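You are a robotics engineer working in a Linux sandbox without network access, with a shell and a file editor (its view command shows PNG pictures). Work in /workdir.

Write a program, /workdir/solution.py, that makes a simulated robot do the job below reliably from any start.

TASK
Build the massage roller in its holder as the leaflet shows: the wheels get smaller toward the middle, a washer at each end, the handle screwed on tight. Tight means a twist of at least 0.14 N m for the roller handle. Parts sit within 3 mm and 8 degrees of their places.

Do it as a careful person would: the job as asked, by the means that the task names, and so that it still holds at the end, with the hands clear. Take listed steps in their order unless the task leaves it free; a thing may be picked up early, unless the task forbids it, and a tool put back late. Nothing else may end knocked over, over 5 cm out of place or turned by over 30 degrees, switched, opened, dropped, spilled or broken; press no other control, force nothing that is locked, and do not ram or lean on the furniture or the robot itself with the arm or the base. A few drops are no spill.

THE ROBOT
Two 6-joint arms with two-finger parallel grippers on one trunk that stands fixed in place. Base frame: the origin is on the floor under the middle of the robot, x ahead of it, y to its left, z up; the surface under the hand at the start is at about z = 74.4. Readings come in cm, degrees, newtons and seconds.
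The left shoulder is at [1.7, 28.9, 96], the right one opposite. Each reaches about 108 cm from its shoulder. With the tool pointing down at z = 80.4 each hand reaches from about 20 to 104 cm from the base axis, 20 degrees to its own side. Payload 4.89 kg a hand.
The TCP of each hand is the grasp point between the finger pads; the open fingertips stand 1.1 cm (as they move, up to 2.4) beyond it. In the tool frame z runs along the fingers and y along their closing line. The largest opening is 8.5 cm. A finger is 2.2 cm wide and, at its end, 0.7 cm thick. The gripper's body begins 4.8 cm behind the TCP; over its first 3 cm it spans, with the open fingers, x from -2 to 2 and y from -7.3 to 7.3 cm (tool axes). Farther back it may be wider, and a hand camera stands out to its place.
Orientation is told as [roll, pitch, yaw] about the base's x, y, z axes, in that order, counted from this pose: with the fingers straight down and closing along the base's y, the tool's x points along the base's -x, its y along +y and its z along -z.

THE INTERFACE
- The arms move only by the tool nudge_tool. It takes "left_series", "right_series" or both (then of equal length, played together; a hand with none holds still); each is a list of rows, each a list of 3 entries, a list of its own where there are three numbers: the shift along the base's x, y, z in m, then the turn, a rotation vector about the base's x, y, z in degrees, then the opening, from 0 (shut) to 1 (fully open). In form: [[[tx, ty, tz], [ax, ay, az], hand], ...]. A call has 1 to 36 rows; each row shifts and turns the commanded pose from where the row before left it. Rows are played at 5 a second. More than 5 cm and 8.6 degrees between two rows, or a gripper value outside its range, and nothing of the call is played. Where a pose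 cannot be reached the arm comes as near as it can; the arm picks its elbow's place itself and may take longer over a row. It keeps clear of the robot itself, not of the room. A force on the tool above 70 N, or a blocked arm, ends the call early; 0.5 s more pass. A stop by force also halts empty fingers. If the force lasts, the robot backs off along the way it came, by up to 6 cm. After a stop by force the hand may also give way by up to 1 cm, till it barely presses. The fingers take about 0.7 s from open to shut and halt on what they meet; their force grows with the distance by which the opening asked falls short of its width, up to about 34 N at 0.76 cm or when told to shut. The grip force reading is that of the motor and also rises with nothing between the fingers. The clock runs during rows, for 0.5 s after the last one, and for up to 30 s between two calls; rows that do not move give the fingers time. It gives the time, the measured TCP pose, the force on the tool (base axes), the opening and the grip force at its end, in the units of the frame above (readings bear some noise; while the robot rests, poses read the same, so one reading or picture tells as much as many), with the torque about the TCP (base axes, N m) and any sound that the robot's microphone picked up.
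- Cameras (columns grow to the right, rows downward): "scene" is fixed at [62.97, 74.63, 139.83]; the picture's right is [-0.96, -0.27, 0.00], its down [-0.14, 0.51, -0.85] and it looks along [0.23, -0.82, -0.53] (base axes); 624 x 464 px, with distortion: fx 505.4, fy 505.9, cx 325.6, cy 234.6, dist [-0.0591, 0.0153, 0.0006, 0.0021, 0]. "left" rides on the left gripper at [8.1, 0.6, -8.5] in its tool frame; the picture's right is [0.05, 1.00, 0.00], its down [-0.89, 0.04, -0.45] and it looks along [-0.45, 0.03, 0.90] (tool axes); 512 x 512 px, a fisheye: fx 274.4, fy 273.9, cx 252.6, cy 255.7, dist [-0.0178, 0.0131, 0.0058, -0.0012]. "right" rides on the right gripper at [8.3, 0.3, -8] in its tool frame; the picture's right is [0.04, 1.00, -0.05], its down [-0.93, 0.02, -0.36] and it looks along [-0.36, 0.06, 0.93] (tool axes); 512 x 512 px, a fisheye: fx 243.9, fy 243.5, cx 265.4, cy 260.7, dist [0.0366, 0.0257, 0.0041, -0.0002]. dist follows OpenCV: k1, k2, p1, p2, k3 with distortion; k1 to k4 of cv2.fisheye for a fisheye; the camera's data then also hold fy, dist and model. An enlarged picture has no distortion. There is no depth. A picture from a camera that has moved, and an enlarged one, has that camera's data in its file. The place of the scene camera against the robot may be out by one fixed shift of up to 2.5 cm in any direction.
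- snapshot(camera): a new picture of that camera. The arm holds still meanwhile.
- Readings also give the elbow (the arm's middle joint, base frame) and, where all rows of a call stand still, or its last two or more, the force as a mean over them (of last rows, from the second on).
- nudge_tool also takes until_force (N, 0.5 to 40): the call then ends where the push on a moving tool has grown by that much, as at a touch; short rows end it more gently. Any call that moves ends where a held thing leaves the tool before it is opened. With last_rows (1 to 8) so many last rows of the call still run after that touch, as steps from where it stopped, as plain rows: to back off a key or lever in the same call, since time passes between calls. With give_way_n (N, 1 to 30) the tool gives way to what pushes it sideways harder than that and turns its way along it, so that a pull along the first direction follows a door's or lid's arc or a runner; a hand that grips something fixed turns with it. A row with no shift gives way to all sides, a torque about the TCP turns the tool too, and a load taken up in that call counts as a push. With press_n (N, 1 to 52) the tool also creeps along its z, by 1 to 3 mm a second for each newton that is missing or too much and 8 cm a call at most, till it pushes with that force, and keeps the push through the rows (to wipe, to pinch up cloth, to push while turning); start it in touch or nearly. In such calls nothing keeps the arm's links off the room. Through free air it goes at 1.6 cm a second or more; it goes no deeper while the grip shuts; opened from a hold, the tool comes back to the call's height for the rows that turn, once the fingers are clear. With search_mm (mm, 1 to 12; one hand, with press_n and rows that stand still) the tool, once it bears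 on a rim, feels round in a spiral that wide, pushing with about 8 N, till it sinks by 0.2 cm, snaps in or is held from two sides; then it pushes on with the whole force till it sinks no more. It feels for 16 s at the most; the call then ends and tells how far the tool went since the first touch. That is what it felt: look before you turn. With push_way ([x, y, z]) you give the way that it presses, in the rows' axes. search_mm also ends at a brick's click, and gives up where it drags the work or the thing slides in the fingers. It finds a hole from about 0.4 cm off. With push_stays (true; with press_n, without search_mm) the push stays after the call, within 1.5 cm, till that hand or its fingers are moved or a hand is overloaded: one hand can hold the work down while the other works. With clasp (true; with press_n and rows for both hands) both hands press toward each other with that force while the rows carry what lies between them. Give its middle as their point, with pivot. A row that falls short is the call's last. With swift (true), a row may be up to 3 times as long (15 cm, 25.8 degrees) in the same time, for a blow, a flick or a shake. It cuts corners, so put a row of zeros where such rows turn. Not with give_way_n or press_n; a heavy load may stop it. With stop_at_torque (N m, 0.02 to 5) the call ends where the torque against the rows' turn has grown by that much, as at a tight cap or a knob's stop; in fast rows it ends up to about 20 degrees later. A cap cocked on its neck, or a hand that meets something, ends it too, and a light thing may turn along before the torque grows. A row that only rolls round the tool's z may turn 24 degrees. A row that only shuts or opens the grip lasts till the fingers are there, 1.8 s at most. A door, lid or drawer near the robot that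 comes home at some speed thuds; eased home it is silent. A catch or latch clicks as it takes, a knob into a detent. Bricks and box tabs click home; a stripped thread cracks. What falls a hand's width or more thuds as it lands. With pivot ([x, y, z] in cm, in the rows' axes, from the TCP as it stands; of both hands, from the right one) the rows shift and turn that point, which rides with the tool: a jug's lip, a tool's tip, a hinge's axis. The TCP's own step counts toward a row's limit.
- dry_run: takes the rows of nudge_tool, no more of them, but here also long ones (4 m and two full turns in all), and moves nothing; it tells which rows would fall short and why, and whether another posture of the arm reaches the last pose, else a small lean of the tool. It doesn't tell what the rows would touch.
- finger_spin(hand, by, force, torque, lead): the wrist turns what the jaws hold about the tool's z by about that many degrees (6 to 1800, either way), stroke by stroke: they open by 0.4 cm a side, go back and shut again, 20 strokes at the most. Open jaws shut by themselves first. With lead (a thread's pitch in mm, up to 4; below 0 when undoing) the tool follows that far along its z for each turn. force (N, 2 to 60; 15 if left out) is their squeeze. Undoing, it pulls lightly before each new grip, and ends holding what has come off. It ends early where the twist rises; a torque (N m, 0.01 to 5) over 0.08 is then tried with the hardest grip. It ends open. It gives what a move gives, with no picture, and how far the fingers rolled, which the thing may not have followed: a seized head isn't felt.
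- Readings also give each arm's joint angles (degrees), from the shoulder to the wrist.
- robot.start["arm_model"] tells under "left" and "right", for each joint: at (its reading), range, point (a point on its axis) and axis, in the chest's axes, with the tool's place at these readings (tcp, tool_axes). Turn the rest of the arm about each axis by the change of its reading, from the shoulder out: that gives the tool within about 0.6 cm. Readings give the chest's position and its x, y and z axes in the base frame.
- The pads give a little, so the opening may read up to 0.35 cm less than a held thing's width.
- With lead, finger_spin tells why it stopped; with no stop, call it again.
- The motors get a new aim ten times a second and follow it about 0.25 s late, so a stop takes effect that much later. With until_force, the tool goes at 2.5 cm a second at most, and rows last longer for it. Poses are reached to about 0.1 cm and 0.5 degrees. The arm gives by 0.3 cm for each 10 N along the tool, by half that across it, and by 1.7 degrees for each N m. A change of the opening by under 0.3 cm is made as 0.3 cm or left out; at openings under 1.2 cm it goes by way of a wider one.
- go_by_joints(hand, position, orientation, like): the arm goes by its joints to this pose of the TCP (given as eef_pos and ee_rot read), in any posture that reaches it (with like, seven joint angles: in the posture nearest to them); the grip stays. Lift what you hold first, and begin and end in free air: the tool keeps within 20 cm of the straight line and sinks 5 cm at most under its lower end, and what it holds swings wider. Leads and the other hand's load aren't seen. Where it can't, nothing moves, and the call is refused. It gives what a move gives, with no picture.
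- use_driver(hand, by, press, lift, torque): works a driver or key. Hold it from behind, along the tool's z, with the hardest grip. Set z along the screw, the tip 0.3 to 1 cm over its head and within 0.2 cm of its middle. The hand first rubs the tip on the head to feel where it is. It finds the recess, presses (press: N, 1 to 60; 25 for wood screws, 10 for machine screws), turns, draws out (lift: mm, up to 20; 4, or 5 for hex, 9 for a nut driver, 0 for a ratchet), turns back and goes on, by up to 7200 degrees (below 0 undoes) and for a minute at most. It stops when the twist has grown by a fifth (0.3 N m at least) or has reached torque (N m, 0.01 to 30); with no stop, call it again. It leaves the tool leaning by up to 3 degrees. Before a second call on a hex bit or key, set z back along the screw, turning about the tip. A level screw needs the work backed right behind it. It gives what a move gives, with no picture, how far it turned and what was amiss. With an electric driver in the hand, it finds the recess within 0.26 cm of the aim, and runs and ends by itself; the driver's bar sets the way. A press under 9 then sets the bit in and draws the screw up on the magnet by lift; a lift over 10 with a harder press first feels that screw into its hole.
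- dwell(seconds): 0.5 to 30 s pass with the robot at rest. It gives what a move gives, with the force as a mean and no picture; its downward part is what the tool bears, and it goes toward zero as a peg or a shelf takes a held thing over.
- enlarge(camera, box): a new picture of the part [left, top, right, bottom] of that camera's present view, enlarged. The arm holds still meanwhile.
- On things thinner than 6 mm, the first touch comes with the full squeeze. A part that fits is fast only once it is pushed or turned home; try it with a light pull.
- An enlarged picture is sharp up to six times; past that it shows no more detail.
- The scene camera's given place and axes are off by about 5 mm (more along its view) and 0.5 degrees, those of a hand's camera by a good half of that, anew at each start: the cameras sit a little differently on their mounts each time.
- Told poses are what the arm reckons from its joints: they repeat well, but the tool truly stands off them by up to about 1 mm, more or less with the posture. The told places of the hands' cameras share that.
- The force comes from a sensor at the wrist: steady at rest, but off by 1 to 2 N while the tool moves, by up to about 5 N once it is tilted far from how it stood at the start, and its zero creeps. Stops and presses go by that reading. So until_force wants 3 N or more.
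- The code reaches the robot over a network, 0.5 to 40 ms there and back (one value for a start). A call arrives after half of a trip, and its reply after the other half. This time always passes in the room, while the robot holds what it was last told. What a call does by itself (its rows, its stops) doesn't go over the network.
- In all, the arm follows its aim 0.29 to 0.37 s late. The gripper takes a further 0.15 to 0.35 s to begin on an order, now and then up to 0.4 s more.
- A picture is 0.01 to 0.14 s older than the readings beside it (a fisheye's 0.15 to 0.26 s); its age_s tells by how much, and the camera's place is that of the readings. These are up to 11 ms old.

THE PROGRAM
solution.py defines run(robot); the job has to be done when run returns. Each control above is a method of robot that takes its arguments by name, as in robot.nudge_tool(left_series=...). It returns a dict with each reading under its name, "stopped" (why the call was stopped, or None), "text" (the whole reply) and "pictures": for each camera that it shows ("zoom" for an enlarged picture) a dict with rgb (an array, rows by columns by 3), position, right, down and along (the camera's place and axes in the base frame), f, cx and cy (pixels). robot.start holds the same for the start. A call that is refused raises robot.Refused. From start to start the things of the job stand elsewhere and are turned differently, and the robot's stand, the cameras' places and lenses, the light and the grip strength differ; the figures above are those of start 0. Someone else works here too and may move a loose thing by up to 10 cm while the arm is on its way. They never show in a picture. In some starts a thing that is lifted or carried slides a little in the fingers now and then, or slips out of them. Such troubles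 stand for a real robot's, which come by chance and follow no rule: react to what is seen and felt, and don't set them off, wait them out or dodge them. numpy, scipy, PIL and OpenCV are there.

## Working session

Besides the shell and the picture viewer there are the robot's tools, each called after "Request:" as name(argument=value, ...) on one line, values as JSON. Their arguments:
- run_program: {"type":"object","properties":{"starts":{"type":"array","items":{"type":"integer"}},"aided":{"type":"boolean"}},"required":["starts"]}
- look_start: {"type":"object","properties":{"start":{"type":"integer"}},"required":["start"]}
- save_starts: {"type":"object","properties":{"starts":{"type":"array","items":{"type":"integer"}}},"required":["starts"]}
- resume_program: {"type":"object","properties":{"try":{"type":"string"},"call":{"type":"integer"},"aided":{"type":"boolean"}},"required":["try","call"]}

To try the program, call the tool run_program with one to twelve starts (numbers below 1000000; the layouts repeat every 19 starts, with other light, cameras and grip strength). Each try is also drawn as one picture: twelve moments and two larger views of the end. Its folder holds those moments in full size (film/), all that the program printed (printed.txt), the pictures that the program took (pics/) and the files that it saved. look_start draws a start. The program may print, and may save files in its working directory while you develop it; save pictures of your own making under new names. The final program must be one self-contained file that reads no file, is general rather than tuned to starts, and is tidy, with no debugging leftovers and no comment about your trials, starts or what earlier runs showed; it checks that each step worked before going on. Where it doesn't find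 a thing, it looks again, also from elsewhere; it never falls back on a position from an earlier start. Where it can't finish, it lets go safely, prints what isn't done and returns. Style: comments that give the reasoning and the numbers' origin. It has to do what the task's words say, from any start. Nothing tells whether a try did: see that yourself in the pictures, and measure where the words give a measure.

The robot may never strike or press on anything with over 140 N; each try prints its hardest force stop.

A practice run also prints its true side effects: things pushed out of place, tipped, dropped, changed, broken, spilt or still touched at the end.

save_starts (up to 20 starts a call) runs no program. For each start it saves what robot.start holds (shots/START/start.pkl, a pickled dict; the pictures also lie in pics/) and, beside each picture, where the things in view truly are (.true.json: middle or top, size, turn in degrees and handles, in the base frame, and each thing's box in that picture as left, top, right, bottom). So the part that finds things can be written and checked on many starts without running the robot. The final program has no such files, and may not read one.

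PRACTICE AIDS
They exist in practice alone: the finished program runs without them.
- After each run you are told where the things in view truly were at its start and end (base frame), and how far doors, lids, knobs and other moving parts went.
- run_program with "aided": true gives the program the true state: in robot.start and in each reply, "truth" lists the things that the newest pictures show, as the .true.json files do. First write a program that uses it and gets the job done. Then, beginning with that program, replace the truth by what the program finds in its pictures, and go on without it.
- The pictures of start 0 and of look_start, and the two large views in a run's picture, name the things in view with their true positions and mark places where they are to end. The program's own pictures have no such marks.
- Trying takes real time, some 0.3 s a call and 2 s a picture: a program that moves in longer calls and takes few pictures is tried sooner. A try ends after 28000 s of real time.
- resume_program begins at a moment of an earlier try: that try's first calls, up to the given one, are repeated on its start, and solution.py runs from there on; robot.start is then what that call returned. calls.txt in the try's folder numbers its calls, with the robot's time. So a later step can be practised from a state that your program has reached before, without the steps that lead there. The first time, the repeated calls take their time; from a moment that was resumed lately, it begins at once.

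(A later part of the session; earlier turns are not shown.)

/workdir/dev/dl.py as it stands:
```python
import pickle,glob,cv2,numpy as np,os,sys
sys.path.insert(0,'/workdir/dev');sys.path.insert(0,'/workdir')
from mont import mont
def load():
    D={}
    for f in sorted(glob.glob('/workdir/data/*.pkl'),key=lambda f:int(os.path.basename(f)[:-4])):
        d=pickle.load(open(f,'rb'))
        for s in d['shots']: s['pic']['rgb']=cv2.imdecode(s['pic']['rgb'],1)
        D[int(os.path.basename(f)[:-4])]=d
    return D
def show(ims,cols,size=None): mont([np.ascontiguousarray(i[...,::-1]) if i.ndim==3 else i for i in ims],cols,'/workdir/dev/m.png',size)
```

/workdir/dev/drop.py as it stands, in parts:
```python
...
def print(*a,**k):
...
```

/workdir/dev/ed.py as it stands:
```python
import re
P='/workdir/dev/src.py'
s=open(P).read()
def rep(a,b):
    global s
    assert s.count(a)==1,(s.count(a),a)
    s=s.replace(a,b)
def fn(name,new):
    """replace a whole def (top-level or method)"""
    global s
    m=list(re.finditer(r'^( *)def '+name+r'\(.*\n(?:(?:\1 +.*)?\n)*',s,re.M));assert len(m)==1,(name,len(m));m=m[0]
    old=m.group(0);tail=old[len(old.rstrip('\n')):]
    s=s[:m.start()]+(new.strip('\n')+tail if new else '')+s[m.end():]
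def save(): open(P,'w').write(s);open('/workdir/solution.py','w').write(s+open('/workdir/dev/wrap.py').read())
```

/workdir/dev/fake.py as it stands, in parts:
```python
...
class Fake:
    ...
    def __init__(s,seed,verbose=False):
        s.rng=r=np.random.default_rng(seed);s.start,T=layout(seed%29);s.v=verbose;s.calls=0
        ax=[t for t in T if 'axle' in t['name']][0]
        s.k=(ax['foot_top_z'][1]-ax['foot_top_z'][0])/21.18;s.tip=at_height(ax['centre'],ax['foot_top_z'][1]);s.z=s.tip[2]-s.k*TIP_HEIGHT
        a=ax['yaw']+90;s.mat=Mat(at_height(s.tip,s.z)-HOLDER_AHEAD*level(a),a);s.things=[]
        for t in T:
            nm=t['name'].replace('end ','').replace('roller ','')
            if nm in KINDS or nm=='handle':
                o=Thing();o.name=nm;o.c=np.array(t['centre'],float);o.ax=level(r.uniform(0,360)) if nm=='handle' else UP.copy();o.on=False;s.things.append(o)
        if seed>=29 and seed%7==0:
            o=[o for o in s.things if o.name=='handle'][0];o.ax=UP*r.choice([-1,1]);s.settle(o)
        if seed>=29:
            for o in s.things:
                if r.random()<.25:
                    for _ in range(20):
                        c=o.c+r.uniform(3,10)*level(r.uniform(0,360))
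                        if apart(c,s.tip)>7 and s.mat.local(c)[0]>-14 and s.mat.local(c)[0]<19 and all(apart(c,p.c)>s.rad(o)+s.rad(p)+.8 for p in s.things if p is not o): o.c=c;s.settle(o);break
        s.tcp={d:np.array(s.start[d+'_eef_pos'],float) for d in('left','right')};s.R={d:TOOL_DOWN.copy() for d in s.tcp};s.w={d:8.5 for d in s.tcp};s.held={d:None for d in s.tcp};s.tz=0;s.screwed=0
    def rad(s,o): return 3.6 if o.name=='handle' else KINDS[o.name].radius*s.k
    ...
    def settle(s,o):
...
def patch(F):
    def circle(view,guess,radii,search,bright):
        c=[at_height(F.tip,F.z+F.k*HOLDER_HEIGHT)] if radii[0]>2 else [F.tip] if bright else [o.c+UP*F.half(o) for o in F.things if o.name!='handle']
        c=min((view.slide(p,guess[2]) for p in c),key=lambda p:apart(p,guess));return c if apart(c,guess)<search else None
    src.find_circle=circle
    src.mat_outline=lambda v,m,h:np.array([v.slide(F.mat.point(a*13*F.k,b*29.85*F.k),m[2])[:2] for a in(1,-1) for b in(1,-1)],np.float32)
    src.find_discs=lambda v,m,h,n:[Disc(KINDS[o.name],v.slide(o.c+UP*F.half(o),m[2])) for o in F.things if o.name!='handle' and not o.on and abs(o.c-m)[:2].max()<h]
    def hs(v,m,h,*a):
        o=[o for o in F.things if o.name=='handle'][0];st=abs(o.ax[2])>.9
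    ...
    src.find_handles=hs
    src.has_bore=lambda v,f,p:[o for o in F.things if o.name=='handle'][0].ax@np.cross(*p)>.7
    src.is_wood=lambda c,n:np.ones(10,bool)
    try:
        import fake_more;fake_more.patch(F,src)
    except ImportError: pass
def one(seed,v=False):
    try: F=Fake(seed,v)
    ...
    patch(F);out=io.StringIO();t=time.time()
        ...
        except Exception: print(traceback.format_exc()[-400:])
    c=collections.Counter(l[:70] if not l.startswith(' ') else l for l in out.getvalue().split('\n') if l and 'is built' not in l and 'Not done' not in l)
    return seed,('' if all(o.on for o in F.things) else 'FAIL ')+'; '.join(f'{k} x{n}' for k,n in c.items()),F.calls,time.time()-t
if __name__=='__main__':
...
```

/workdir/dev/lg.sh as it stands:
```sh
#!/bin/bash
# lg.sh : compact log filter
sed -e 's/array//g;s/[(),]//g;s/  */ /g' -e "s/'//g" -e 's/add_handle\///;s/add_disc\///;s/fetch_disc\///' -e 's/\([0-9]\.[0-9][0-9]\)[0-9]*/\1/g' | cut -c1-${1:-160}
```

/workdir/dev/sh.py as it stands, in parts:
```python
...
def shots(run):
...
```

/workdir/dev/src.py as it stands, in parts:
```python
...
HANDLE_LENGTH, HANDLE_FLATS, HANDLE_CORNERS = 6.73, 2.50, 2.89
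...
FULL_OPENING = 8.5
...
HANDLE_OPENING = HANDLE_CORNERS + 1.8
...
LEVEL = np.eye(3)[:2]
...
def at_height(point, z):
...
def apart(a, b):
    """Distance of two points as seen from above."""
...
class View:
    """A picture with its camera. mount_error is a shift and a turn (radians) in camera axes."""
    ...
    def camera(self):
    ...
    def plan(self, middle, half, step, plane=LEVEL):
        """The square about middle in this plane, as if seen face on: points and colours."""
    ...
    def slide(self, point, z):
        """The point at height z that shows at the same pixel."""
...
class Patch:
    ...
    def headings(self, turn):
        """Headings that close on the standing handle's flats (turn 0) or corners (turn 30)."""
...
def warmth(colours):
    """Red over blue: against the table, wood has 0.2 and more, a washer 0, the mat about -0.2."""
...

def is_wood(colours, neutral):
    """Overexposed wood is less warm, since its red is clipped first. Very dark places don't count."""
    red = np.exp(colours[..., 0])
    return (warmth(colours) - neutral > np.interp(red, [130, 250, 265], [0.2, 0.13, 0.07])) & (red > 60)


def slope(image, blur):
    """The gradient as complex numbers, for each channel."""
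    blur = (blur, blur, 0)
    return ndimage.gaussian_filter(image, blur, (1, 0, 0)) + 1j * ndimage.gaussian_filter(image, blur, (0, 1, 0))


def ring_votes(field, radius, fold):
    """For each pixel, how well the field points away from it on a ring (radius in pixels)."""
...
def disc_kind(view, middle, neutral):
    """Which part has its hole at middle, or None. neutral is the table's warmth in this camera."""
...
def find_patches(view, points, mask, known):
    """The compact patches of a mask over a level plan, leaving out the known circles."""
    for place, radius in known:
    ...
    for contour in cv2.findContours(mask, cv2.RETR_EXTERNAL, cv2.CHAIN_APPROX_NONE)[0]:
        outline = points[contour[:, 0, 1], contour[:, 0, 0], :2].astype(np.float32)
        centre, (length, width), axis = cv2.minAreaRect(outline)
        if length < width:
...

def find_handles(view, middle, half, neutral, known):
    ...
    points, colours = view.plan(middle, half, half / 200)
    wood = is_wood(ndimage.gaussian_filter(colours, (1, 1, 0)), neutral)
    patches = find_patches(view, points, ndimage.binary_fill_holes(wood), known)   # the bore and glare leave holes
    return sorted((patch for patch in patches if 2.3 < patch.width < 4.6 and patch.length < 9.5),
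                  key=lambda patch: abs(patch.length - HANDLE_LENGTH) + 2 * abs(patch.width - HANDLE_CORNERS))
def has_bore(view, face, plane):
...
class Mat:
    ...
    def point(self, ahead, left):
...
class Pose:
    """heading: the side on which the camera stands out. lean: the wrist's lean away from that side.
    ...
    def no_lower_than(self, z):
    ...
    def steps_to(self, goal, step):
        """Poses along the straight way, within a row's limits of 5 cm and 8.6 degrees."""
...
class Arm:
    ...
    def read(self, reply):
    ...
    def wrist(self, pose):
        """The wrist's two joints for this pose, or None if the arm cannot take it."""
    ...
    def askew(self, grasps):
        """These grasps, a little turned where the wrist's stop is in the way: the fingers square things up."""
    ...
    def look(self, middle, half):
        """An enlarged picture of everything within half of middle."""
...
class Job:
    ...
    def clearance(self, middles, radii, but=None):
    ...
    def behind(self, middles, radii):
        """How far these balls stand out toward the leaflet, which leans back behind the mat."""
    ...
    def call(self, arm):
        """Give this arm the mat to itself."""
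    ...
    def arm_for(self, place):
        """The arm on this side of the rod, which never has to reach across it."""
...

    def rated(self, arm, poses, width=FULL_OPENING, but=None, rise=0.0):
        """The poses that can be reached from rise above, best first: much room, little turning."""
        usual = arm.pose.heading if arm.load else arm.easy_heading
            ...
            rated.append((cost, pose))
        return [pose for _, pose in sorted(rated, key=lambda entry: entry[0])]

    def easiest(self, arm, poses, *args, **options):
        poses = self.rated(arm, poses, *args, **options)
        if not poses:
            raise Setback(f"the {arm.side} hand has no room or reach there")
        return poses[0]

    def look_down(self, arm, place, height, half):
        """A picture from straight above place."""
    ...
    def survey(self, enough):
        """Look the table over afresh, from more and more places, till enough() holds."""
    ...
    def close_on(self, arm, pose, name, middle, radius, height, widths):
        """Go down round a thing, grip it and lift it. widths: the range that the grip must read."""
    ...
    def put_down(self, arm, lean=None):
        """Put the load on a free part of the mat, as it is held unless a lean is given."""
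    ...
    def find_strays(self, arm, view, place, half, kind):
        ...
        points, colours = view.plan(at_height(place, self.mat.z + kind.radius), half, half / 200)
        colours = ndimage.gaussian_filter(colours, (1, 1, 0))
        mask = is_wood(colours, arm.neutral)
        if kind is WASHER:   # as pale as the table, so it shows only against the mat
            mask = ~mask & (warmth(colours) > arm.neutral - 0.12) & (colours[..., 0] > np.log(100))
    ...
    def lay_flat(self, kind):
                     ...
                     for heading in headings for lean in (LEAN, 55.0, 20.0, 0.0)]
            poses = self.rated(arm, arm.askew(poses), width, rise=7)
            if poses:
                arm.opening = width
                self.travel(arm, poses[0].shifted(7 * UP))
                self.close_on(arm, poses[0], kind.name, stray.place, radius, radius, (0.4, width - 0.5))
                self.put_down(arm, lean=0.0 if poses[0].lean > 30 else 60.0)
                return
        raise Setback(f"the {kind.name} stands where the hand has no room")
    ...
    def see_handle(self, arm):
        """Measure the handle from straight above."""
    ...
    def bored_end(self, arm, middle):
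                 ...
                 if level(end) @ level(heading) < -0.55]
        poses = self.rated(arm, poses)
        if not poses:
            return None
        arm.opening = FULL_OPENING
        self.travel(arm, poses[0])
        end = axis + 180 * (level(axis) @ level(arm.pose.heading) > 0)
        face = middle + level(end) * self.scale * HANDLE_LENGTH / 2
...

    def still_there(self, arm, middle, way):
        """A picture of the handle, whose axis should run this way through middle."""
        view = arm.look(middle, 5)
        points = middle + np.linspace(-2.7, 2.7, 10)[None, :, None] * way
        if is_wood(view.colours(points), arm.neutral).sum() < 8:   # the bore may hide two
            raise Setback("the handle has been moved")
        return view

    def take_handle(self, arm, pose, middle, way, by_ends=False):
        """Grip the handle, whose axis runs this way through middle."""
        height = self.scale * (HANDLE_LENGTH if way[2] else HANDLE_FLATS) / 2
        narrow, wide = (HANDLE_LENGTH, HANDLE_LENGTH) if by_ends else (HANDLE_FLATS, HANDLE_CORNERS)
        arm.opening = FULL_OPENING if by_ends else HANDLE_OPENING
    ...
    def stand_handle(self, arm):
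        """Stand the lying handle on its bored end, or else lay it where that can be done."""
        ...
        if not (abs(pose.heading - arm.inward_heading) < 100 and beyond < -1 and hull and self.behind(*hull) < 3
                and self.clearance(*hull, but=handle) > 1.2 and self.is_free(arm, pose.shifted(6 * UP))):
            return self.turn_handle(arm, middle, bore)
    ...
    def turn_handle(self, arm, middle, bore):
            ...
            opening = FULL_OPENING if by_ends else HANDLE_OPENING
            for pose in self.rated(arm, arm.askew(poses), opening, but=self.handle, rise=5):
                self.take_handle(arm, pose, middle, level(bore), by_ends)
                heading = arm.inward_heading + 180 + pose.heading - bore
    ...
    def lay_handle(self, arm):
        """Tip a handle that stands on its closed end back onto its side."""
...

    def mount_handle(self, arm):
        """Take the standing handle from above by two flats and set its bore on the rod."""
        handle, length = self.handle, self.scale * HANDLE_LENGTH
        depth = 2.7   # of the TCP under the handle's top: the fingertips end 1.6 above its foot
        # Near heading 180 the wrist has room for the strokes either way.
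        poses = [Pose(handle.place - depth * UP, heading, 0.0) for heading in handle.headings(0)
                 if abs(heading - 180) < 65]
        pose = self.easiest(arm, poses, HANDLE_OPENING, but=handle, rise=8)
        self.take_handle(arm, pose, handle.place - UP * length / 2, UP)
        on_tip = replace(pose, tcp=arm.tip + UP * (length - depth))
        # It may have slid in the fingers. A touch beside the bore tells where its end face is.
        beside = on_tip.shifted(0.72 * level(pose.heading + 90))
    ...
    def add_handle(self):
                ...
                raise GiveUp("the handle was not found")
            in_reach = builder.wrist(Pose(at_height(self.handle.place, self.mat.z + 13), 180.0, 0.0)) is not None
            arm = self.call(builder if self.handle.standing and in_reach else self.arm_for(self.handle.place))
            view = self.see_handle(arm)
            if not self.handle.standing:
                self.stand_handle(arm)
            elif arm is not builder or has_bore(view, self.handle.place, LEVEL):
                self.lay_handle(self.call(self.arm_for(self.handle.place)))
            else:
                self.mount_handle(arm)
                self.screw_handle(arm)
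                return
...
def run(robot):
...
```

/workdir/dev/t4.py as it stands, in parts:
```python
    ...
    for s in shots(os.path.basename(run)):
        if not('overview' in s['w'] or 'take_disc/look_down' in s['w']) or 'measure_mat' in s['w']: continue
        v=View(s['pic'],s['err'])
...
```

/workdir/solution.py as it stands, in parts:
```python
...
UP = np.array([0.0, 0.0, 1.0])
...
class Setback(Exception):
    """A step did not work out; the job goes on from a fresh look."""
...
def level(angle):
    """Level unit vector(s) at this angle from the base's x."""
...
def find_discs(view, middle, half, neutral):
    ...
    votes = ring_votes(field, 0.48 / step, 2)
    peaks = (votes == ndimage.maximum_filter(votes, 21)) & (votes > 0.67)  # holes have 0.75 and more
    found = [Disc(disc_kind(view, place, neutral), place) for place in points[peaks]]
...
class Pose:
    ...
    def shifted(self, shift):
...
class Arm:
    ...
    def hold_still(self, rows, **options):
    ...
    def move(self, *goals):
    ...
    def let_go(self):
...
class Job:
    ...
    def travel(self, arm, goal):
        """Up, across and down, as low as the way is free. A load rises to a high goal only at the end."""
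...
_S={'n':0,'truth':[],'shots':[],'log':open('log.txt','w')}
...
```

View /workdir/dev/m.png

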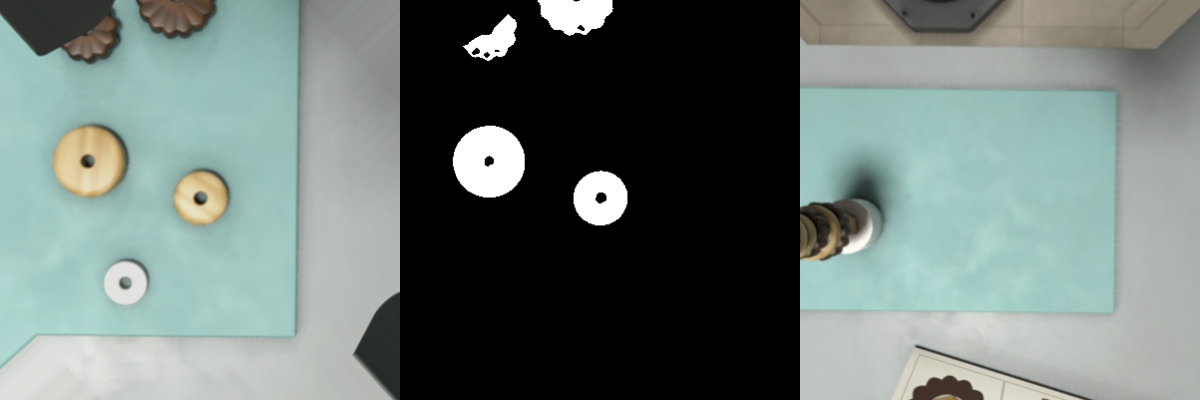

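```bash
cd /workdir/dev; python - <<'E'
from ed import *
fn('is_wood','''
def is_wood(colours, neutral):
    """Overexposed wood is less warm, since its red is clipped first."""
    return warmth(colours) - neutral > np.interp(np.exp(colours[..., 0]), [130, 250, 265], [0.2, 0.13, 0.07])


def wood_mask(colours, neutral):
    """Where a plan shows wood. The black fingers may have any tint, so very dark places are left out."""
    colours = ndimage.gaussian_filter(colours, (1, 1, 0))
    return ndimage.binary_fill_holes(is_wood(colours, neutral) & (colours[..., 0] > np.log(60)))
''')
rep('''    wood = is_wood(ndimage.gaussian_filter(colours, (1, 1, 0)), neutral)
    patches = find_patches(view, points, ndimage.binary_fill_holes(wood), known)   # the bore and glare leave holes
''','''    patches = find_patches(view, points, wood_mask(colours, neutral), known)
''')
rep('''        colours = ndimage.gaussian_filter(colours, (1, 1, 0))
        mask = is_wood(colours, arm.neutral)
''','''        mask = wood_mask(colours, arm.neutral)
''')
rep('''    """The compact patches of a mask over a level plan, leaving out the known circles."""''',
'''    """The whole, compact patches of a mask over a level plan, leaving out the known circles."""''')
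rep('''        outline = points[contour[:, 0, 1], contour[:, 0, 0], :2].astype(np.float32)
        centre,''','''        if contour.min() == 0 or contour.max() == len(mask) - 1:   # cut by the plan's border
            continue
        outline = points[contour[:, 0, 1], contour[:, 0, 0], :2].astype(np.float32)
        centre,''')
save()
E
sed -i "s/ or 'take_disc\/look_down' in s\['w'\]) or 'measure_mat' in s\['w'\]: continue/ or '_disc\/look_down' in s['w']) or s.get('mat_z') is None: continue/" t4.py
export OMP_NUM_THREADS=1; python t6.py 016 018 019; python t4.py 016 018 019
```

```text
0 misses; close errors 56 [0.07 0.12 0.17] standing [0.09 0.09 0.11 0.07 0.02 0.17 0.07 0.06 0.07 0.06 0.1  0.11 0.11 0.07 0.05 0.15 0.05 0.08 0.05 0.13 0.1 ]
0 /016_start7 132 small smooth wheel [ -9.27   5.18 -38.57] 0.94 None
1 019_start48 56 large toothed wheel [ -9.92   5.32 -38.53] 0.66 large toothed wheel
571
```

View /workdir/dev/m.png

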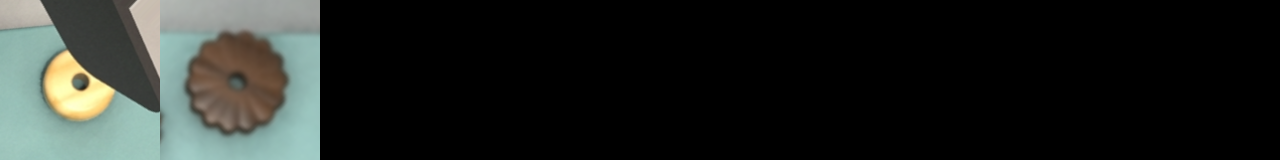

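```bash
cd /workdir/dev; cat > t7.py <<'E'
from sh import *
from src import *
import glob,os
def one(run):
    seen=set();TP=[];FP=[]
    for s in shots(os.path.basename(run)):
        if not('overview' in s['w'] or '_disc/look_down' in s['w']) or s.get('mat_z') is None: continue
        v=View(s['pic'],s['err']);half=22 if 'overview' in s['w'] else 13;m=at_height(s['pic']['position'],s['mat_z']+1.2)
        step=.07;p,col=v.plan(m,half,step);field=slope(col,1);field=(field**2).sum(-1)/((abs(field)**2).sum(-1)+.0012)
        votes=ring_votes(field,.48/step,2);pk=(votes==ndimage.maximum_filter(votes,21))&(votes>.42)
        T=[v.slide(at_height(t['centre'],t['foot_top_z'][1]),m[2]) for t in s['truth'] if 'wheel' in t['name'] or 'washer' in t['name']]
        for q,x in zip(p[pk],votes[pk]):
            k=disc_kind(v,q,s['neutral'])
            if k is None: continue
            if T and min(apart(q,t) for t in T)<.6: TP.append((x,half))
            else:
                c=v.plan(q,4,.05)[1];FP.append((round(x,2),k.name,run[-11:],s['n'],np.clip(np.exp(c)-12,0,255).astype(np.uint8)))
    return TP,FP
if __name__=='__main__':
    import multiprocessing as mp
    R=mp.Pool(2).map(one,sorted(sum((glob.glob('/workdir/runs/'+a+'*') for a in sys.argv[1:]),[])))
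    TP=np.array(sum((r[0] for r in R),[]));FP=sorted(sum((r[1] for r in R),[]),key=lambda f:-f[0])
    for h in(22,13): print(h,(TP[:,1]==h).sum(),np.sort(TP[TP[:,1]==h,0])[:12].round(2))
    print(len(FP),[f[:2] for f in FP[:16]])
    if FP: show([f[4] for f in FP[:16]],8,160)
E
OMP_NUM_THREADS=1 python t7.py 013 016 018 019
```

```text
22 371 [0.47 0.51 0.54 0.66 0.67 0.68 0.7  0.72 0.72 0.74 0.74 0.74]
13 589 [0.48 0.49 0.49 0.53 0.55 0.66 0.68 0.73 0.74 0.75 0.75 0.77]
36 [(np.float64(0.9), 'washer'), (np.float64(0.62), 'washer'), (np.float64(0.52), 'washer'), (np.float64(0.51), 'washer'), (np.float64(0.5), 'washer'), (np.float64(0.5), 'washer'), (np.float64(0.49), 'washer'), (np.float64(0.49), 'washer'), (np.float64(0.49), 'washer'), (np.float64(0.49), 'washer'), (np.float64(0.48), 'large toothed wheel'), (np.float64(0.47), 'washer'), (np.float64(0.47), 'washer'), (np.float64(0.47), 'washer'), (np.float64(0.47), 'washer'), (np.float64(0.46), 'washer')]
```

View /workdir/dev/m.png

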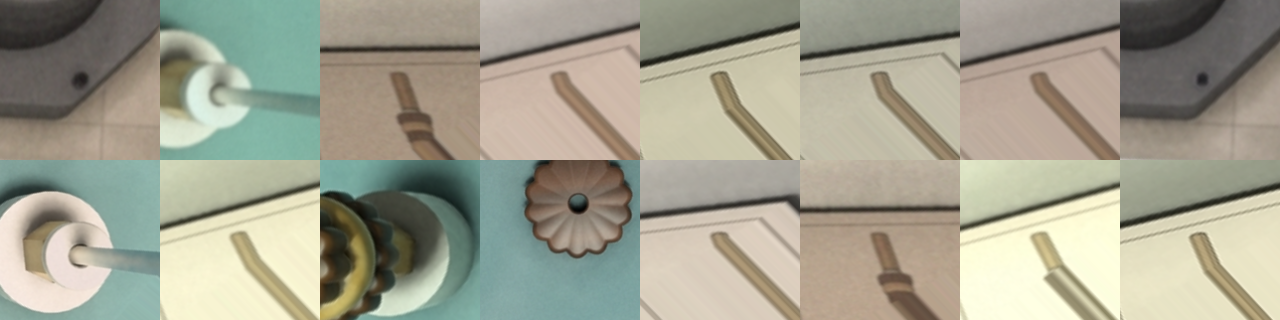

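```bash
cd /workdir/dev; python - <<'E'
from ed import *
rep("(votes > 0.67)  # holes have 0.75 and more","(votes > 0.6)   # stray edges have up to 0.5")
save()
E
cat > drop3.py <<'E'

# dev: troubles with the handle
import random as _r
_be=Job.bored_end;_sd=Job.set_handle_down;_tk=Job.take_handle
def _bored(j,arm,m):
    b=_be(j,arm,m)
    return b if b is None or _S.get('stood') else b+180
def _set(j,arm,h,l,standing,**k):
    _sd(j,arm,h,l,standing,**k)
    if standing: _S['stood']=1
def _take(j,arm,pose,middle,way,by_ends=False):
    if not(way[2] and pose.lean==0): return _tk(j,arm,pose,middle,way,by_ends)
    k=_S['k']=_S.get('k',0)+1;rng=_S.setdefault('rng',_r.Random(int(j.tip[1]*100)))
    if k==2: pose=replace(pose,lean=rng.choice([-8.,8.]))
    if k==4: pose=replace(pose,lean=rng.choice([-3.,3.]))
    _tk(j,arm,pose,middle,way)
    if k in(1,3):
        p=replace(pose,tcp=arm.tip+5.5*UP);j.travel(arm,p.shifted(8.5*level(pose.heading)))
        if k==3: arm.move(p.shifted(rng.uniform(1,5)*level(pose.heading)))
        arm.let_go();arm.hold_still(5);raise Setback('dropped')
Job.bored_end=_bored;Job.set_handle_down=_set;Job.take_handle=_take
E
cat drop3.py >> ../solution.py
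```

```text
(no output)
```

Request:
run_program(starts=[53,54,55,56], aided=true)

```text
start 53: the program ran to its end; ended at 955 s after 589 calls; force stops 0; side effects: roller handle was dropped, not set down; picture: runs/020_start53/film.png
truly, at the start (base frame, cm): end washer middle [89.9, 7.9, 75.4], turned 134.0 degrees; large toothed wheel middle [69.3, -25.7, 76.0], turned -164.0 degrees; large smooth wheel middle [80.3, -13.0, 76.0], turned 162.0 degrees; small toothed wheel middle [70.2, -16.8, 76.0], turned 41.0 degrees; small smooth wheel middle [66.8, 12.7, 76.0], turned 101.0 degrees; small smooth wheel middle [79.1, -23.2, 76.0], turned -165.0 degrees; small toothed wheel middle [78.0, 19.0, 76.0], turned -90.0 degrees; large smooth wheel middle [75.4, 13.9, 76.0], turned 8.0 degrees; large toothed wheel middle [68.0, 21.1, 76.0], turned -23.0 degrees; end washer middle [91.7, -13.7, 75.0], turned 56.0 degrees; roller handle middle [92.1, -27.5, 76.3], turned 3.0 degrees; roller axle middle [79.6, -2.4, 85.9], turned -87.0 degrees; roller work board middle [76.8, -2.5, 76.6], turned -87.0 degrees
truly, at the end (base frame, cm): end washer middle [79.6, -2.4, 94.4], turned 138.0 degrees; large toothed wheel middle [79.6, -2.4, 93.3], turned -156.0 degrees; large smooth wheel middle [79.6, -2.4, 91.9], turned 159.0 degrees; small toothed wheel middle [79.6, -2.4, 90.5], turned 40.0 degrees; small smooth wheel middle [79.6, -2.4, 87.7], turned 113.0 degrees; small smooth wheel middle [79.6, -2.4, 89.1], turned -157.0 degrees; small toothed wheel middle [79.6, -2.4, 86.4], turned -85.0 degrees; large smooth wheel middle [79.7, -2.4, 85.0], turned 8.0 degrees; large toothed wheel middle [79.7, -2.3, 83.6], turned -23.0 degrees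; end washer middle [79.6, -2.4, 82.5], turned 61.0 degrees; roller handle middle [74.1, 4.2, 78.6], turned -80.0 degrees
Trying again: the large toothed wheel slipped out of the fingers.
Trying again: the large smooth wheel slipped out of the fingers.
Trying again: the right arm did not get there: stopped in row 1 (right hand): the held thing left the tool; the commanded pose is now the measured one.
Trying again: the large toothed wheel slipped out of the fingers.
Trying again: the handle has been moved.
Trying again: dropped.
Trying again: no free way for the right arm.
Trying again: no free way for the right arm.
Trying again: no free way for the right arm.
Trying again: no free way for the right arm.
Trying again: no free way for the right arm.
Trying again: no free way for the right arm.
Trying again: no free way for the right arm.
Trying again: no free way for the right arm.
Stopped: a step failed again and again.
Not done: handle screwed on tight.

start 54: the program ran to its end; ended at 1080 s after 671 calls; force stops 0; side effects: roller handle was dropped, not set down; picture: runs/020_start54/film.png
truly, at the start (base frame, cm): end washer middle [83.3, 20.8, 74.4], turned 134.0 degrees; large toothed wheel middle [74.9, 18.8, 74.7], turned 118.0 degrees; large smooth wheel middle [70.2, -20.5, 74.7], turned -33.0 degrees; small toothed wheel middle [71.8, 26.5, 74.7], turned -79.0 degrees; small smooth wheel middle [69.8, 9.9, 74.7], turned -72.0 degrees; small smooth wheel middle [70.5, -13.0, 74.7], turned 143.0 degrees; small toothed wheel middle [79.0, -22.1, 74.7], turned 67.0 degrees; large smooth wheel middle [65.5, 22.3, 74.7], turned -24.0 degrees; large toothed wheel middle [76.7, -11.7, 74.7], turned 10.0 degrees; end washer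 middle [88.5, -9.6, 74.4], turned -133.0 degrees; roller handle middle [93.1, -13.8, 75.1], turned 7.0 degrees; roller axle middle [79.4, 4.4, 85.3], turned -83.0 degrees; roller work board middle [76.4, 4.1, 75.4], turned -83.0 degrees
truly, at the end (base frame, cm): end washer middle [79.4, 4.4, 94.4], turned 137.0 degrees; large toothed wheel middle [79.4, 4.4, 93.3], turned 111.0 degrees; large smooth wheel middle [79.4, 4.4, 84.4], turned -23.0 degrees; small toothed wheel middle [79.4, 4.4, 90.3], turned -66.0 degrees; small smooth wheel middle [79.3, 4.4, 88.8], turned -65.0 degrees; small smooth wheel middle [79.4, 4.5, 87.3], turned 149.0 degrees; small toothed wheel middle [79.4, 4.5, 85.8], turned 70.0 degrees; large smooth wheel middle [79.4, 4.4, 91.8], turned -21.0 degrees; large toothed wheel middle [79.4, 4.4, 82.9], turned 24.0 degrees; end washer middle [79.3, 4.4, 81.7], turned -125.0 degrees; roller handle middle [71.0, 3.0, 77.5], turned -71.0 degrees
Trying again: the handle has been moved.
Trying again: the handle has been moved.
Trying again: the handle has been moved.
Trying again: the handle has been moved.
Trying again: the handle has been moved.
Trying again: dropped.
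Trying again: no free way for the right arm.
Trying again: no free way for the right arm.
Trying again: no free way for the right arm.
Trying again: no free way for the right arm.
Stopped: a step failed again and again.
Not done: handle screwed on tight.

start 55: the program ran to its end; ended at 1066 s after 556 calls; force stops 0; side effects: none; picture: runs/020_start55/film.png
truly, at the start (base frame, cm): end washer middle [87.6, 0.5, 75.3], turned 94.0 degrees; large toothed wheel middle [79.6, 2.1, 75.6], turned -43.0 degrees; large smooth wheel middle [63.7, -34.7, 75.6], turned -9.0 degrees; small toothed wheel middle [66.8, -25.8, 75.6], turned 152.0 degrees; small smooth wheel middle [81.0, 11.8, 75.6], turned -78.0 degrees; small smooth wheel middle [77.9, -33.9, 75.6], turned -103.0 degrees; small toothed wheel middle [74.1, -8.0, 75.6], turned 118.0 degrees; large smooth wheel middle [77.8, -25.8, 75.6], turned -84.0 degrees; large toothed wheel middle [68.1, 3.9, 75.6], turned -18.0 degrees; end washer middle [86.0, -21.5, 75.3], turned 68.0 degrees; roller handle middle [84.4, -32.0, 76.2], turned -131.0 degrees; roller axle middle [79.1, -12.3, 85.8], turned -91.0 degrees; roller work board middle [76.2, -12.2, 76.3], turned -91.0 degrees
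truly, at the end (base frame, cm): end washer middle [79.1, -12.2, 94.6], turned 95.0 degrees; large toothed wheel middle [79.1, -12.2, 93.5], turned -45.0 degrees; large smooth wheel middle [79.1, -12.2, 92.1], turned -10.0 degrees; small toothed wheel middle [79.1, -12.2, 86.3], turned 153.0 degrees; small smooth wheel middle [79.1, -12.2, 87.8], turned -69.0 degrees; small smooth wheel middle [79.1, -12.2, 89.2], turned -104.0 degrees; small toothed wheel middle [79.1, -12.2, 90.6], turned 108.0 degrees; large smooth wheel middle [79.0, -12.2, 84.9], turned -84.0 degrees; large toothed wheel middle [79.1, -12.2, 83.5], turned -26.0 degrees; end washer middle [79.1, -12.2, 82.4], turned 63.0 degrees; roller handle middle [79.1, -12.2, 98.6], turned -44.0 degrees
Trying again: the large toothed wheel is no longer under the hand.
Trying again: dropped.
Trying again: the handle's bore did not find the rod.
Trying again: dropped.
The roller is built and its handle is tight.

start 56: the program ran to its end; ended at 1124 s after 576 calls; force stops 0; side effects: none; picture: runs/020_start56/film.png
truly, at the start (base frame, cm): end washer middle [87.5, 23.0, 75.6], turned 77.0 degrees; large toothed wheel middle [69.5, -11.0, 75.9], turned -94.0 degrees; large smooth wheel middle [65.6, 32.0, 75.9], turned 129.0 degrees; small toothed wheel middle [76.7, -14.8, 75.9], turned -71.0 degrees; small smooth wheel middle [71.7, 22.9, 75.9], turned 20.0 degrees; small smooth wheel middle [67.8, -5.5, 75.9], turned 1.0 degrees; small toothed wheel middle [82.8, 33.0, 75.9], turned 96.0 degrees; large smooth wheel middle [77.3, 25.5, 75.9], turned 115.0 degrees; large toothed wheel middle [79.0, -7.6, 75.9], turned 89.0 degrees; end washer middle [91.5, 4.0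, 75.3], turned -103.0 degrees; roller handle middle [86.0, -10.6, 76.5], turned 20.0 degrees
truly, at the end (base frame, cm): end washer middle [79.7, 11.0, 95.7], turned 77.0 degrees; large toothed wheel middle [79.7, 11.1, 84.1], turned -92.0 degrees; large smooth wheel middle [79.7, 11.1, 85.6], turned 129.0 degrees; small toothed wheel middle [79.7, 11.1, 91.5], turned -71.0 degrees; small smooth wheel middle [79.7, 11.1, 88.5], turned 9.0 degrees; small smooth wheel middle [79.7, 11.1, 90.0], turned 1.0 degrees; small toothed wheel middle [79.6, 11.1, 87.1], turned 96.0 degrees; large smooth wheel middle [79.7, 11.1, 93.0], turned 111.0 degrees; large toothed wheel middle [79.7, 11.1, 94.5], turned 97.0 degrees; end washer middle [79.7, 11.1, 82.9], turned -105.0 degrees; roller handle middle [79.7, 11.0, 99.8], turned -4.0 degrees
Trying again: dropped.
Trying again: the handle's bore did not find the rod.
Trying again: dropped.
The roller is built and its handle is tight.
```

```bash
cd /workdir/dev; for s in 53 54; do echo == $s; n=$(grep -n "no free way" ../runs/020_start$s/log.txt | head -1 | cut -d: -f1); sed -n "$((n-7)),$((n+2))p" ../runs/020_start$s/log.txt | ./lg.sh 190; done; grep -B3 "!! add_handle.*has been moved" ../runs/020_start54/log.txt | ./lg.sh 150 | head -8; grep -B3 "!! add_handle.*has been moved" ../runs/020_start53/log.txt | ./lg.sh 150 | head -8; grep -B2 -A2 "slipped out" ../runs/020_start53/log.txt | grep -v '!!' | ./lg.sh 170; A=$(grep -B3 "!! add_handle.*has been moved" ../runs/020_start54/log.txt | grep enlarge | cut -d' ' -f1| head -3); B=$(grep -B3 "!! add_handle.*has been moved" ../runs/020_start53/log.txt | grep enlarge | cut -d' ' -f1); python sh.py 300 020_start54 $A 020_start53 $B
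```

```text
== 53
499 enlarge survey/overview/look
 >> note [] Patchplace=[73.95 2.97 76.54] length=3.03 width=3.00 axis=9.46 corner=6.35
 >> survey True 10
500 827.1 call/park/travel/move l [58.89 33.48 105.4] [0.2 10.1 134.7] F [-0.2 -0.6 -0.4] Tz 0.03 w 8.48 
501 830.7 see_handle/look_down/travel/move r [73.39 2.93 104.89] [0.3 39.7 -134.9] F [-0.7 0.4 -0.3] Tz -0.04 w 8.51 
502 831.5 see_handle/look_down/look r [73.39 2.91 104.9] [0.3 39.8 -134.9] F [-0.9 0.1 -0.4] Tz -0.06 w 8.51 
503 enlarge see_handle/look_down/look
 !! see_handle Setbackno free way for the right arm
 !! add_handle Setbackno free way for the right arm
504 832.7 clear_hands/move r [73.39 2.91 104.89] [0.3 39.8 -134.9] F [-0.8 0.1 -0.2] Tz -0.04 w 8.51 
== 54
619 1014.3 see_handle/look_down/travel/move r [69.58 3.68 103.69] [0.0 40.0 -135.4] F [-0.7 0.1 -0.2] Tz -0.1 w 8.51 
620 1015.1 see_handle/look_down/look r [69.59 3.67 103.7] [-0.1 40.0 -135.3] F [-0.8 0.0 -0.3] Tz -0.09 w 8.51 
621 enlarge see_handle/look_down/look
622 1017.1 see_handle/look_down/travel/move r [70.22 2.33 87.63] [-0.1 40.0 -135.3] F [-0.9 -0.6 -0.3] Tz -0.07 w 8.51 
623 1018.0 see_handle/look_down/look r [70.21 2.33 87.61] [-0.1 40.0 -135.3] F [-0.6 -0.4 -0.1] Tz -0.06 w 8.51 
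624 enlarge see_handle/look_down/look
 >> see_handle Patchplace=[71.02 2.98 80.96] length=3.78 width=3.36 axis=19.23 corner=19.12 [[71.0 3.0 77.5] [74.0 81.0] -71.0 0 [2.6 3.0 7.0]]
 !! add_handle Setbackno free way for the right arm
625 1019.7 clear_hands/move r [70.21 2.33 87.61] [-0.1 40.0 -134.8] F [-0.6 -0.3 -0.2] Tz -0.05 w 4.73 
 >> clear_hands None 10
289 481.6 stand_handle/turn_handle/_take/take_handle/travel/move r [97.77 -19.29 80.17] [0.4 45.0 128.6] F [-0.5 -2.4 -0.2] Tz 0.15 w 4.73 
290 482.4 stand_handle/turn_handle/_take/take_handle/still_there/look r [97.78 -19.26 80.19] [0.3 45.0 128.7] F [-0.6 -2.4 0.0] Tz 0.15 w 4.73 
291 enlarge stand_handle/turn_handle/_take/take_handle/still_there/look
 !! add_handle Setbackthe handle has been moved
--
332 547.9 stand_handle/turn_handle/_take/take_handle/travel/move r [97.76 -19.3 80.16] [0.2 45.0 128.9] F [-0.6 -2.4 -0.3] Tz 0.16 w 4.73 
333 548.7 stand_handle/turn_handle/_take/take_handle/still_there/look r [97.75 -19.27 80.17] [0.2 45.0 129.0] F [-0.6 -2.3 -0.5] Tz 0.16 w 4.73 
334 enlarge stand_handle/turn_handle/_take/take_handle/still_there/look
445 745.5 stand_handle/_take/take_handle/travel/move r [70.47 -19.37 82.27] [-0.1 -20.1 -109.4] F [0.4 -0.1 0.5] Tz 0.0 w 4.72 
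446 746.3 stand_handle/_take/take_handle/still_there/look r [70.47 -19.38 82.26] [-0.1 -20.1 -109.5] F [0.1 -0.2 0.5] Tz 0.01 w 4.72 
447 enlarge stand_handle/_take/take_handle/still_there/look
 !! add_handle Setbackthe handle has been moved
92 150.5 take_disc/close_on/move r [68.83 -26.07 81.79] [0.2 39.9 -137.9] F [-0.6 0.9 -0.8] Tz -0.09 w 4.16 
93 151.0 thread/travel/move r [68.82 -26.06 81.87] [0.2 39.9 -137.9] F [-0.3 1.5 -0.3] Tz -0.11 w 3.8 STOP stopped in row 1 right hand: the held thing left the tool; the 
94 151.9 clear_hands/move r [68.82 -26.07 85.34] [0.3 39.9 -137.9] F [-0.3 0.8 -0.7] Tz -0.06 w 0.0 
 >> clear_hands None 1
--
232 384.9 take_disc/close_on/grip r [79.75 -13.5 77.85] [0.1 40.3 -138.1] F [-0.5 0.7 -0.1] Tz -0.04 w 4.45 
233 386.3 take_disc/close_on/move r [79.73 -13.51 81.85] [0.1 40.3 -138.1] F [-0.2 1.0 -0.5] Tz -0.06 w 3.24 STOP stopped in row 2 right hand: the held thing left the too
234 386.9 clear_hands/move r [79.74 -13.49 82.7] [0.1 40.2 -138.1] F [0.1 1.0 -1.5] Tz -0.06 w 0.0 STOP stopped in row 1 right hand: the held thing left the tool; the com
--
271 441.9 take_disc/close_on/move r [68.8 -26.05 81.84] [-0.1 40.2 -138.3] F [-0.9 2.0 -1.1] Tz -0.18 w 4.88 
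272 443.6 thread/travel/move r [74.05 -9.06 81.82] [-0.3 39.5 -135.2] F [-1.0 1.0 0.0] Tz -0.12 w 1.51 STOP stopped in row 6 right hand: the held thing left the tool; the
273 444.6 clear_hands/move r [74.03 -9.07 85.33] [-0.3 39.5 -135.2] F [-0.1 1.0 -1.4] Tz -0.05 w 0.0 
 >> clear_hands None 8
```

View /workdir/dev/m.png

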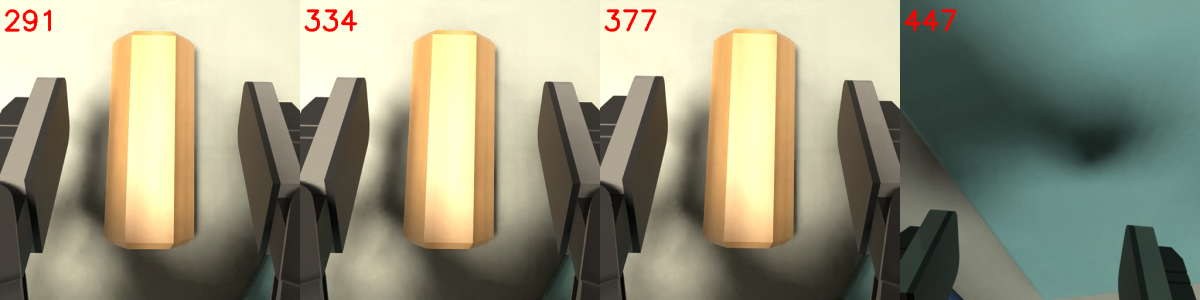

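```bash
cd /workdir/dev; cp src.py src_v2.py; python - <<'E'
from ed import *
import ed
fn('still_there','''
    def still_there(self, arm, middle, way):
        """A picture of the handle, whose axis should run this way through middle."""
        view = arm.look(middle, 5)
        across = np.cross(way, middle - view.camera()[0])
        flanks = np.array([-1.0, 0.0, 1.0])[:, None, None] * across / np.linalg.norm(across)
        left, centre, right = is_wood(view.colours(middle + flanks + np.outer(np.linspace(-2.7, 2.7, 10), way)),
                                      arm.neutral)
        if (centre | left & right).sum() < 8:   # glare may bleach the middle, and the bore hide two points
            raise Setback("the handle has been moved")
        return view
''')
fn('is_free','''
    def is_free(self, arm, pose, width=None, slack=0.0):
        """Whether the arm reaches this pose, with the hand and its load well clear of everything."""
        hull = arm.hull(pose, width or arm.opening or arm.width)
        if hull is None:
            return False
        middles, radii = hull
        if self.behind(middles, radii) > max(3, self.behind(pose.tcp[None], 6)) + slack:   # only the fingers may
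            return False
        if arm.load:
            middles = np.vstack([middles, pose.tcp + pose.axes @ arm.load.middle])
            radii = np.append(radii, arm.load.radius)
        return self.clearance(middles, radii) > 1.0 - slack
''')
fn('travel','''
    def route(self, arm, goal, width=None):
        """Up, across and down, as low as the way is free, or None. A load rises to a high goal only at the end."""
        target = replace(goal, tcp=at_height(goal.tcp, self.mat.z)) if arm.load else goal
        # Half a turn of the wrist needs an upright hand, well in reach: beside the rod or before it.
        for hub in (None, self.mat.point(-5, -24 * arm.inward), self.mat.point(-16, -4 * arm.inward)):
            for height in (6.5, 8, 10, 13, 19, 25, 28, 31):
                first, last = (pose.no_lower_than(self.mat.z + height) for pose in (arm.pose, target))
                between = [Pose(hub + 26 * UP, np.clip(pose.heading, 70, 290), 0.0)
                           for pose in (first, last) if hub is not None]
                route = [first, *between, last, last.no_lower_than(goal.tcp[2])]
                # The slack lets the hand leave a pose that it reached a little off.
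                if all(self.is_free(arm, pose, width, slack=0.25)
                       for start, end in zip(route, route[1:]) for pose in start.steps_to(end, 1.5)):
                    return [*route, goal]
        return None

    def travel(self, arm, goal):
        route = self.route(arm, goal)
        if route is None:
            raise Setback(f"no free way for the {arm.side} arm")
        arm.move(*route)
''')
rep('''    def rated(self, arm, poses, width=FULL_OPENING, but=None, rise=0.0):
        """The poses that can be reached from rise above, best first: much room, little turning."""''',
'''    def best(self, arm, poses, width=FULL_OPENING, but=None, rise=0.0):
        """Of the poses that can be reached from rise above, one with much room and little turning, or None."""''')
rep('''        return [pose for _, pose in sorted(rated, key=lambda entry: entry[0])]
''','''        rated.sort(key=lambda entry: entry[0])
        return next((pose for _, pose in rated if self.route(arm, pose.shifted(UP * rise), width)), None)
''')
fn('easiest','''
    def easiest(self, arm, poses, *args, **options):
        pose = self.best(arm, poses, *args, **options)
        if pose is None:
            raise Setback(f"the {arm.side} hand has no room or reach there")
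        return pose
''')
rep('''            poses = self.rated(arm, arm.askew(poses), width, rise=7)
            if poses:
                arm.opening = width
                self.travel(arm, poses[0].shifted(7 * UP))
                self.close_on(arm, poses[0], kind.name, stray.place, radius, radius, (0.4, width - 0.5))
                self.put_down(arm, lean=0.0 if poses[0].lean > 30 else 60.0)
''','''            pose = self.best(arm, arm.askew(poses), width, rise=7)
            if pose:
                arm.opening = width
                self.travel(arm, pose.shifted(7 * UP))
                self.close_on(arm, pose, kind.name, stray.place, radius, radius, (0.4, width - 0.5))
                self.put_down(arm, lean=0.0 if pose.lean > 30 else 60.0)
''')
rep('''        poses = self.rated(arm, poses)
        if not poses:
            return None
        arm.opening = FULL_OPENING
        self.travel(arm, poses[0])
''','''        pose = self.best(arm, poses)
        if pose is None:
            return None
        arm.opening = FULL_OPENING
        self.travel(arm, pose)
''')
rep('''            for pose in self.rated(arm, arm.askew(poses), opening, but=self.handle, rise=5):
''','''            pose = self.best(arm, arm.askew(poses), opening, but=self.handle, rise=5)
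            if pose:
''')
rep('''and self.clearance(*hull, but=handle) > 1.2 and self.is_free(arm, pose.shifted(6 * UP))):''',
'''and self.clearance(*hull, but=handle) > 1.2 and self.route(arm, pose.shifted(6 * UP))):''')
rep('''    def mount_handle(self, arm):
        """Take the standing handle from above by two flats and set its bore on the rod."""
        handle, length = self.handle, self.scale * HANDLE_LENGTH
        depth = 2.7   # of the TCP under the handle's top: the fingertips end 1.6 above its foot
        # Near heading 180 the wrist has room for the strokes either way.
        poses = [Pose(handle.place - depth * UP, heading, 0.0) for heading in handle.headings(0)
                 if abs(heading - 180) < 65]
        pose = self.easiest(arm, poses, HANDLE_OPENING, but=handle, rise=8)
        self.take_handle(arm, pose, handle.place - UP * length / 2, UP)
        on_tip = replace(pose, tcp=arm.tip + UP * (length - depth))
''','''    def top_grasp(self, arm):
        """The pose for taking the standing handle from above by two flats, or None."""
        if not self.handle.standing:
            return None
        # The fingertips end 1.6 above its foot. Near heading 180 the wrist has room for strokes either way.
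        poses = [Pose(at_height(self.handle.place, arm.mat_z + 4.0), heading, 0.0)
                 for heading in self.handle.headings(0) if abs(heading - 180) < 65]
        return self.best(arm, poses, HANDLE_OPENING, but=self.handle, rise=8)

    def mount_handle(self, arm, pose):
        """Take the standing handle at this pose and set its bore on the rod."""
        self.take_handle(arm, pose, self.handle.place - UP * self.scale * HANDLE_LENGTH / 2, UP)
        on_tip = replace(pose, tcp=arm.tip + UP * (pose.tcp[2] - arm.mat_z))
''')
rep('''            in_reach = builder.wrist(Pose(at_height(self.handle.place, self.mat.z + 13), 180.0, 0.0)) is not None
            arm = self.call(builder if self.handle.standing and in_reach else self.arm_for(self.handle.place))
            view = self.see_handle(arm)
            if not self.handle.standing:
                self.stand_handle(arm)
            elif arm is not builder or has_bore(view, self.handle.place, LEVEL):
                self.lay_handle(self.call(self.arm_for(self.handle.place)))
            else:
                self.mount_handle(arm)
''','''            arm = self.call(builder if self.top_grasp(builder) else self.arm_for(self.handle.place))
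            view = self.see_handle(arm)
            grasp = self.top_grasp(builder)
            if not self.handle.standing:
                self.stand_handle(arm)
            elif grasp is None or has_bore(view, self.handle.place, LEVEL):
                self.lay_handle(self.call(self.arm_for(self.handle.place)))
            elif arm is builder:
                self.mount_handle(arm, grasp)
''')
save()
s=open('fake.py').read()
s=s.replace("        s.tcp={d:np.array","""        if seed>=1000:
            o=[o for o in s.things if o.name=='handle'][0];s.late=o
        s.tcp={d:np.array""",1)
s=s.replace("def one(seed,v=False):","""_ah=Job.add_handle
def ah(j):
    F=j.robot;o=getattr(F,'late',None)
    if o:
        F.late=None;r=F.rng;a=r.uniform(0,360);d=r.uniform(4.6,12)
        o.ax=UP*r.choice([-1,-1,-1,1]) if r.random()<.5 else level(a+90+180*r.integers(2)+r.uniform(-1,1)*min(90,(d-4.5)*25))
        o.c=F.tip+d*level(a);F.settle(o);j.survey(lambda:True);F.info=f'a{a:.0f} d{d:.1f} ax{o.ax}'
    return _ah(j)
Job.add_handle=ah
def one(seed,v=False):""")
s=s.replace("else 'FAIL ')","else 'FAIL '+getattr(F,'info',''))").replace("l[:70] if","l[14:60] if")
s=s.replace("src.is_wood=lambda c,n:np.ones(10,bool)","src.is_wood=lambda c,n:np.ones((3,10),bool)")
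open('fake.py','w').write(s)
E
OMP_NUM_THREADS=1 timeout 550 python fake.py 1000 1100
```

```text
(1000, 'FAIL a351 d5.7 ax[-0.6 -0.8  0. ]the handle is out of reach. x10; p failed again and again. x1', 447)
(1002, 'FAIL a214 d4.8 ax[0. 0. 1.]the right hand has no room or reach there. x10; p failed again and again. x1', 413)
(1004, 'FAIL a31 d4.9 ax[ 0.5 -0.9  0. ]the handle is out of reach. x10; p failed again and again. x1', 478)
(1005, 'the right hand has no room or reach there. x1', 314)
(1006, 'FAIL a182 d5.9 ax[-0. -0. -1.]the right hand has no room or reach there. x10; p failed again and again. x1', 433)
(1007, 'the left hand has no room or reach there. x1', 399)
(1010, 'FAIL a40 d4.8 ax[-0. -0. -1.]the left hand has no room or reach there. x10; p failed again and again. x1', 418)
(1020, 'FAIL a332 d10.3 ax[ 0.4 -0.9  0. ]the handle is out of reach. x10; p failed again and again. x1', 475)
(1026, 'FAIL a140 d5.2 ax[-0. -0. -1.]the left hand has no room or reach there. x10; p failed again and again. x1', 432)
(1029, 'the left hand has no room or reach there. x2', 396)
(1040, 'FAIL a1 d9.1 ax[-1.   0.1  0. ]the left hand has no room or reach there. x10; p failed again and again. x1', 384)
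(1049, 'the right hand has no room or reach there. x1', 369)
(1053, 'FAIL a44 d5.5 ax[-0. -0. -1.]the left hand has no room or reach there. x10; p failed again and again. x1', 414)
(1055, 'the right hand has no room or reach there. x1', 366)
(1058, 'FAIL a127 d5.1 ax[-0. -0. -1.]the left hand has no room or reach there. x10; p failed again and again. x1', 418)
(1059, 'the left hand has no room or reach there. x1', 385)
(1063, 'FAIL a12 d6.8 ax[ 0.4 -0.9  0. ]the left hand has no room or reach there. x10; p failed again and again. x1', 388)
(1070, 'FAIL a184 d5.2 ax[-0. -0. -1.]the right hand has no room or reach there. x10; p failed again and again. x1', 433)
(1080, 'the left hand has no room or reach there. x1', 348)
(1081, 'the left hand has no room or reach there. x1', 381)
(1083, 'FAIL a303 d5.9 ax[0.6 0.8 0. ]the handle is out of reach. x10; p failed again and again. x1', 473)
(1093, 'FAIL a176 d5.4 ax[-0. -0. -1.]the left hand has no room or reach there. x10; p failed again and again. x1', 464)
(1095, 'the left hand has no room or reach there. x1', 330)
(1097, 'the right hand has no room or reach there. x3', 398)
(1099, 'the right hand has no room or reach there. x2', 365)
80 runs 14 fail; calls [305. 351. 478.] cpu 5.158093690872192
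```

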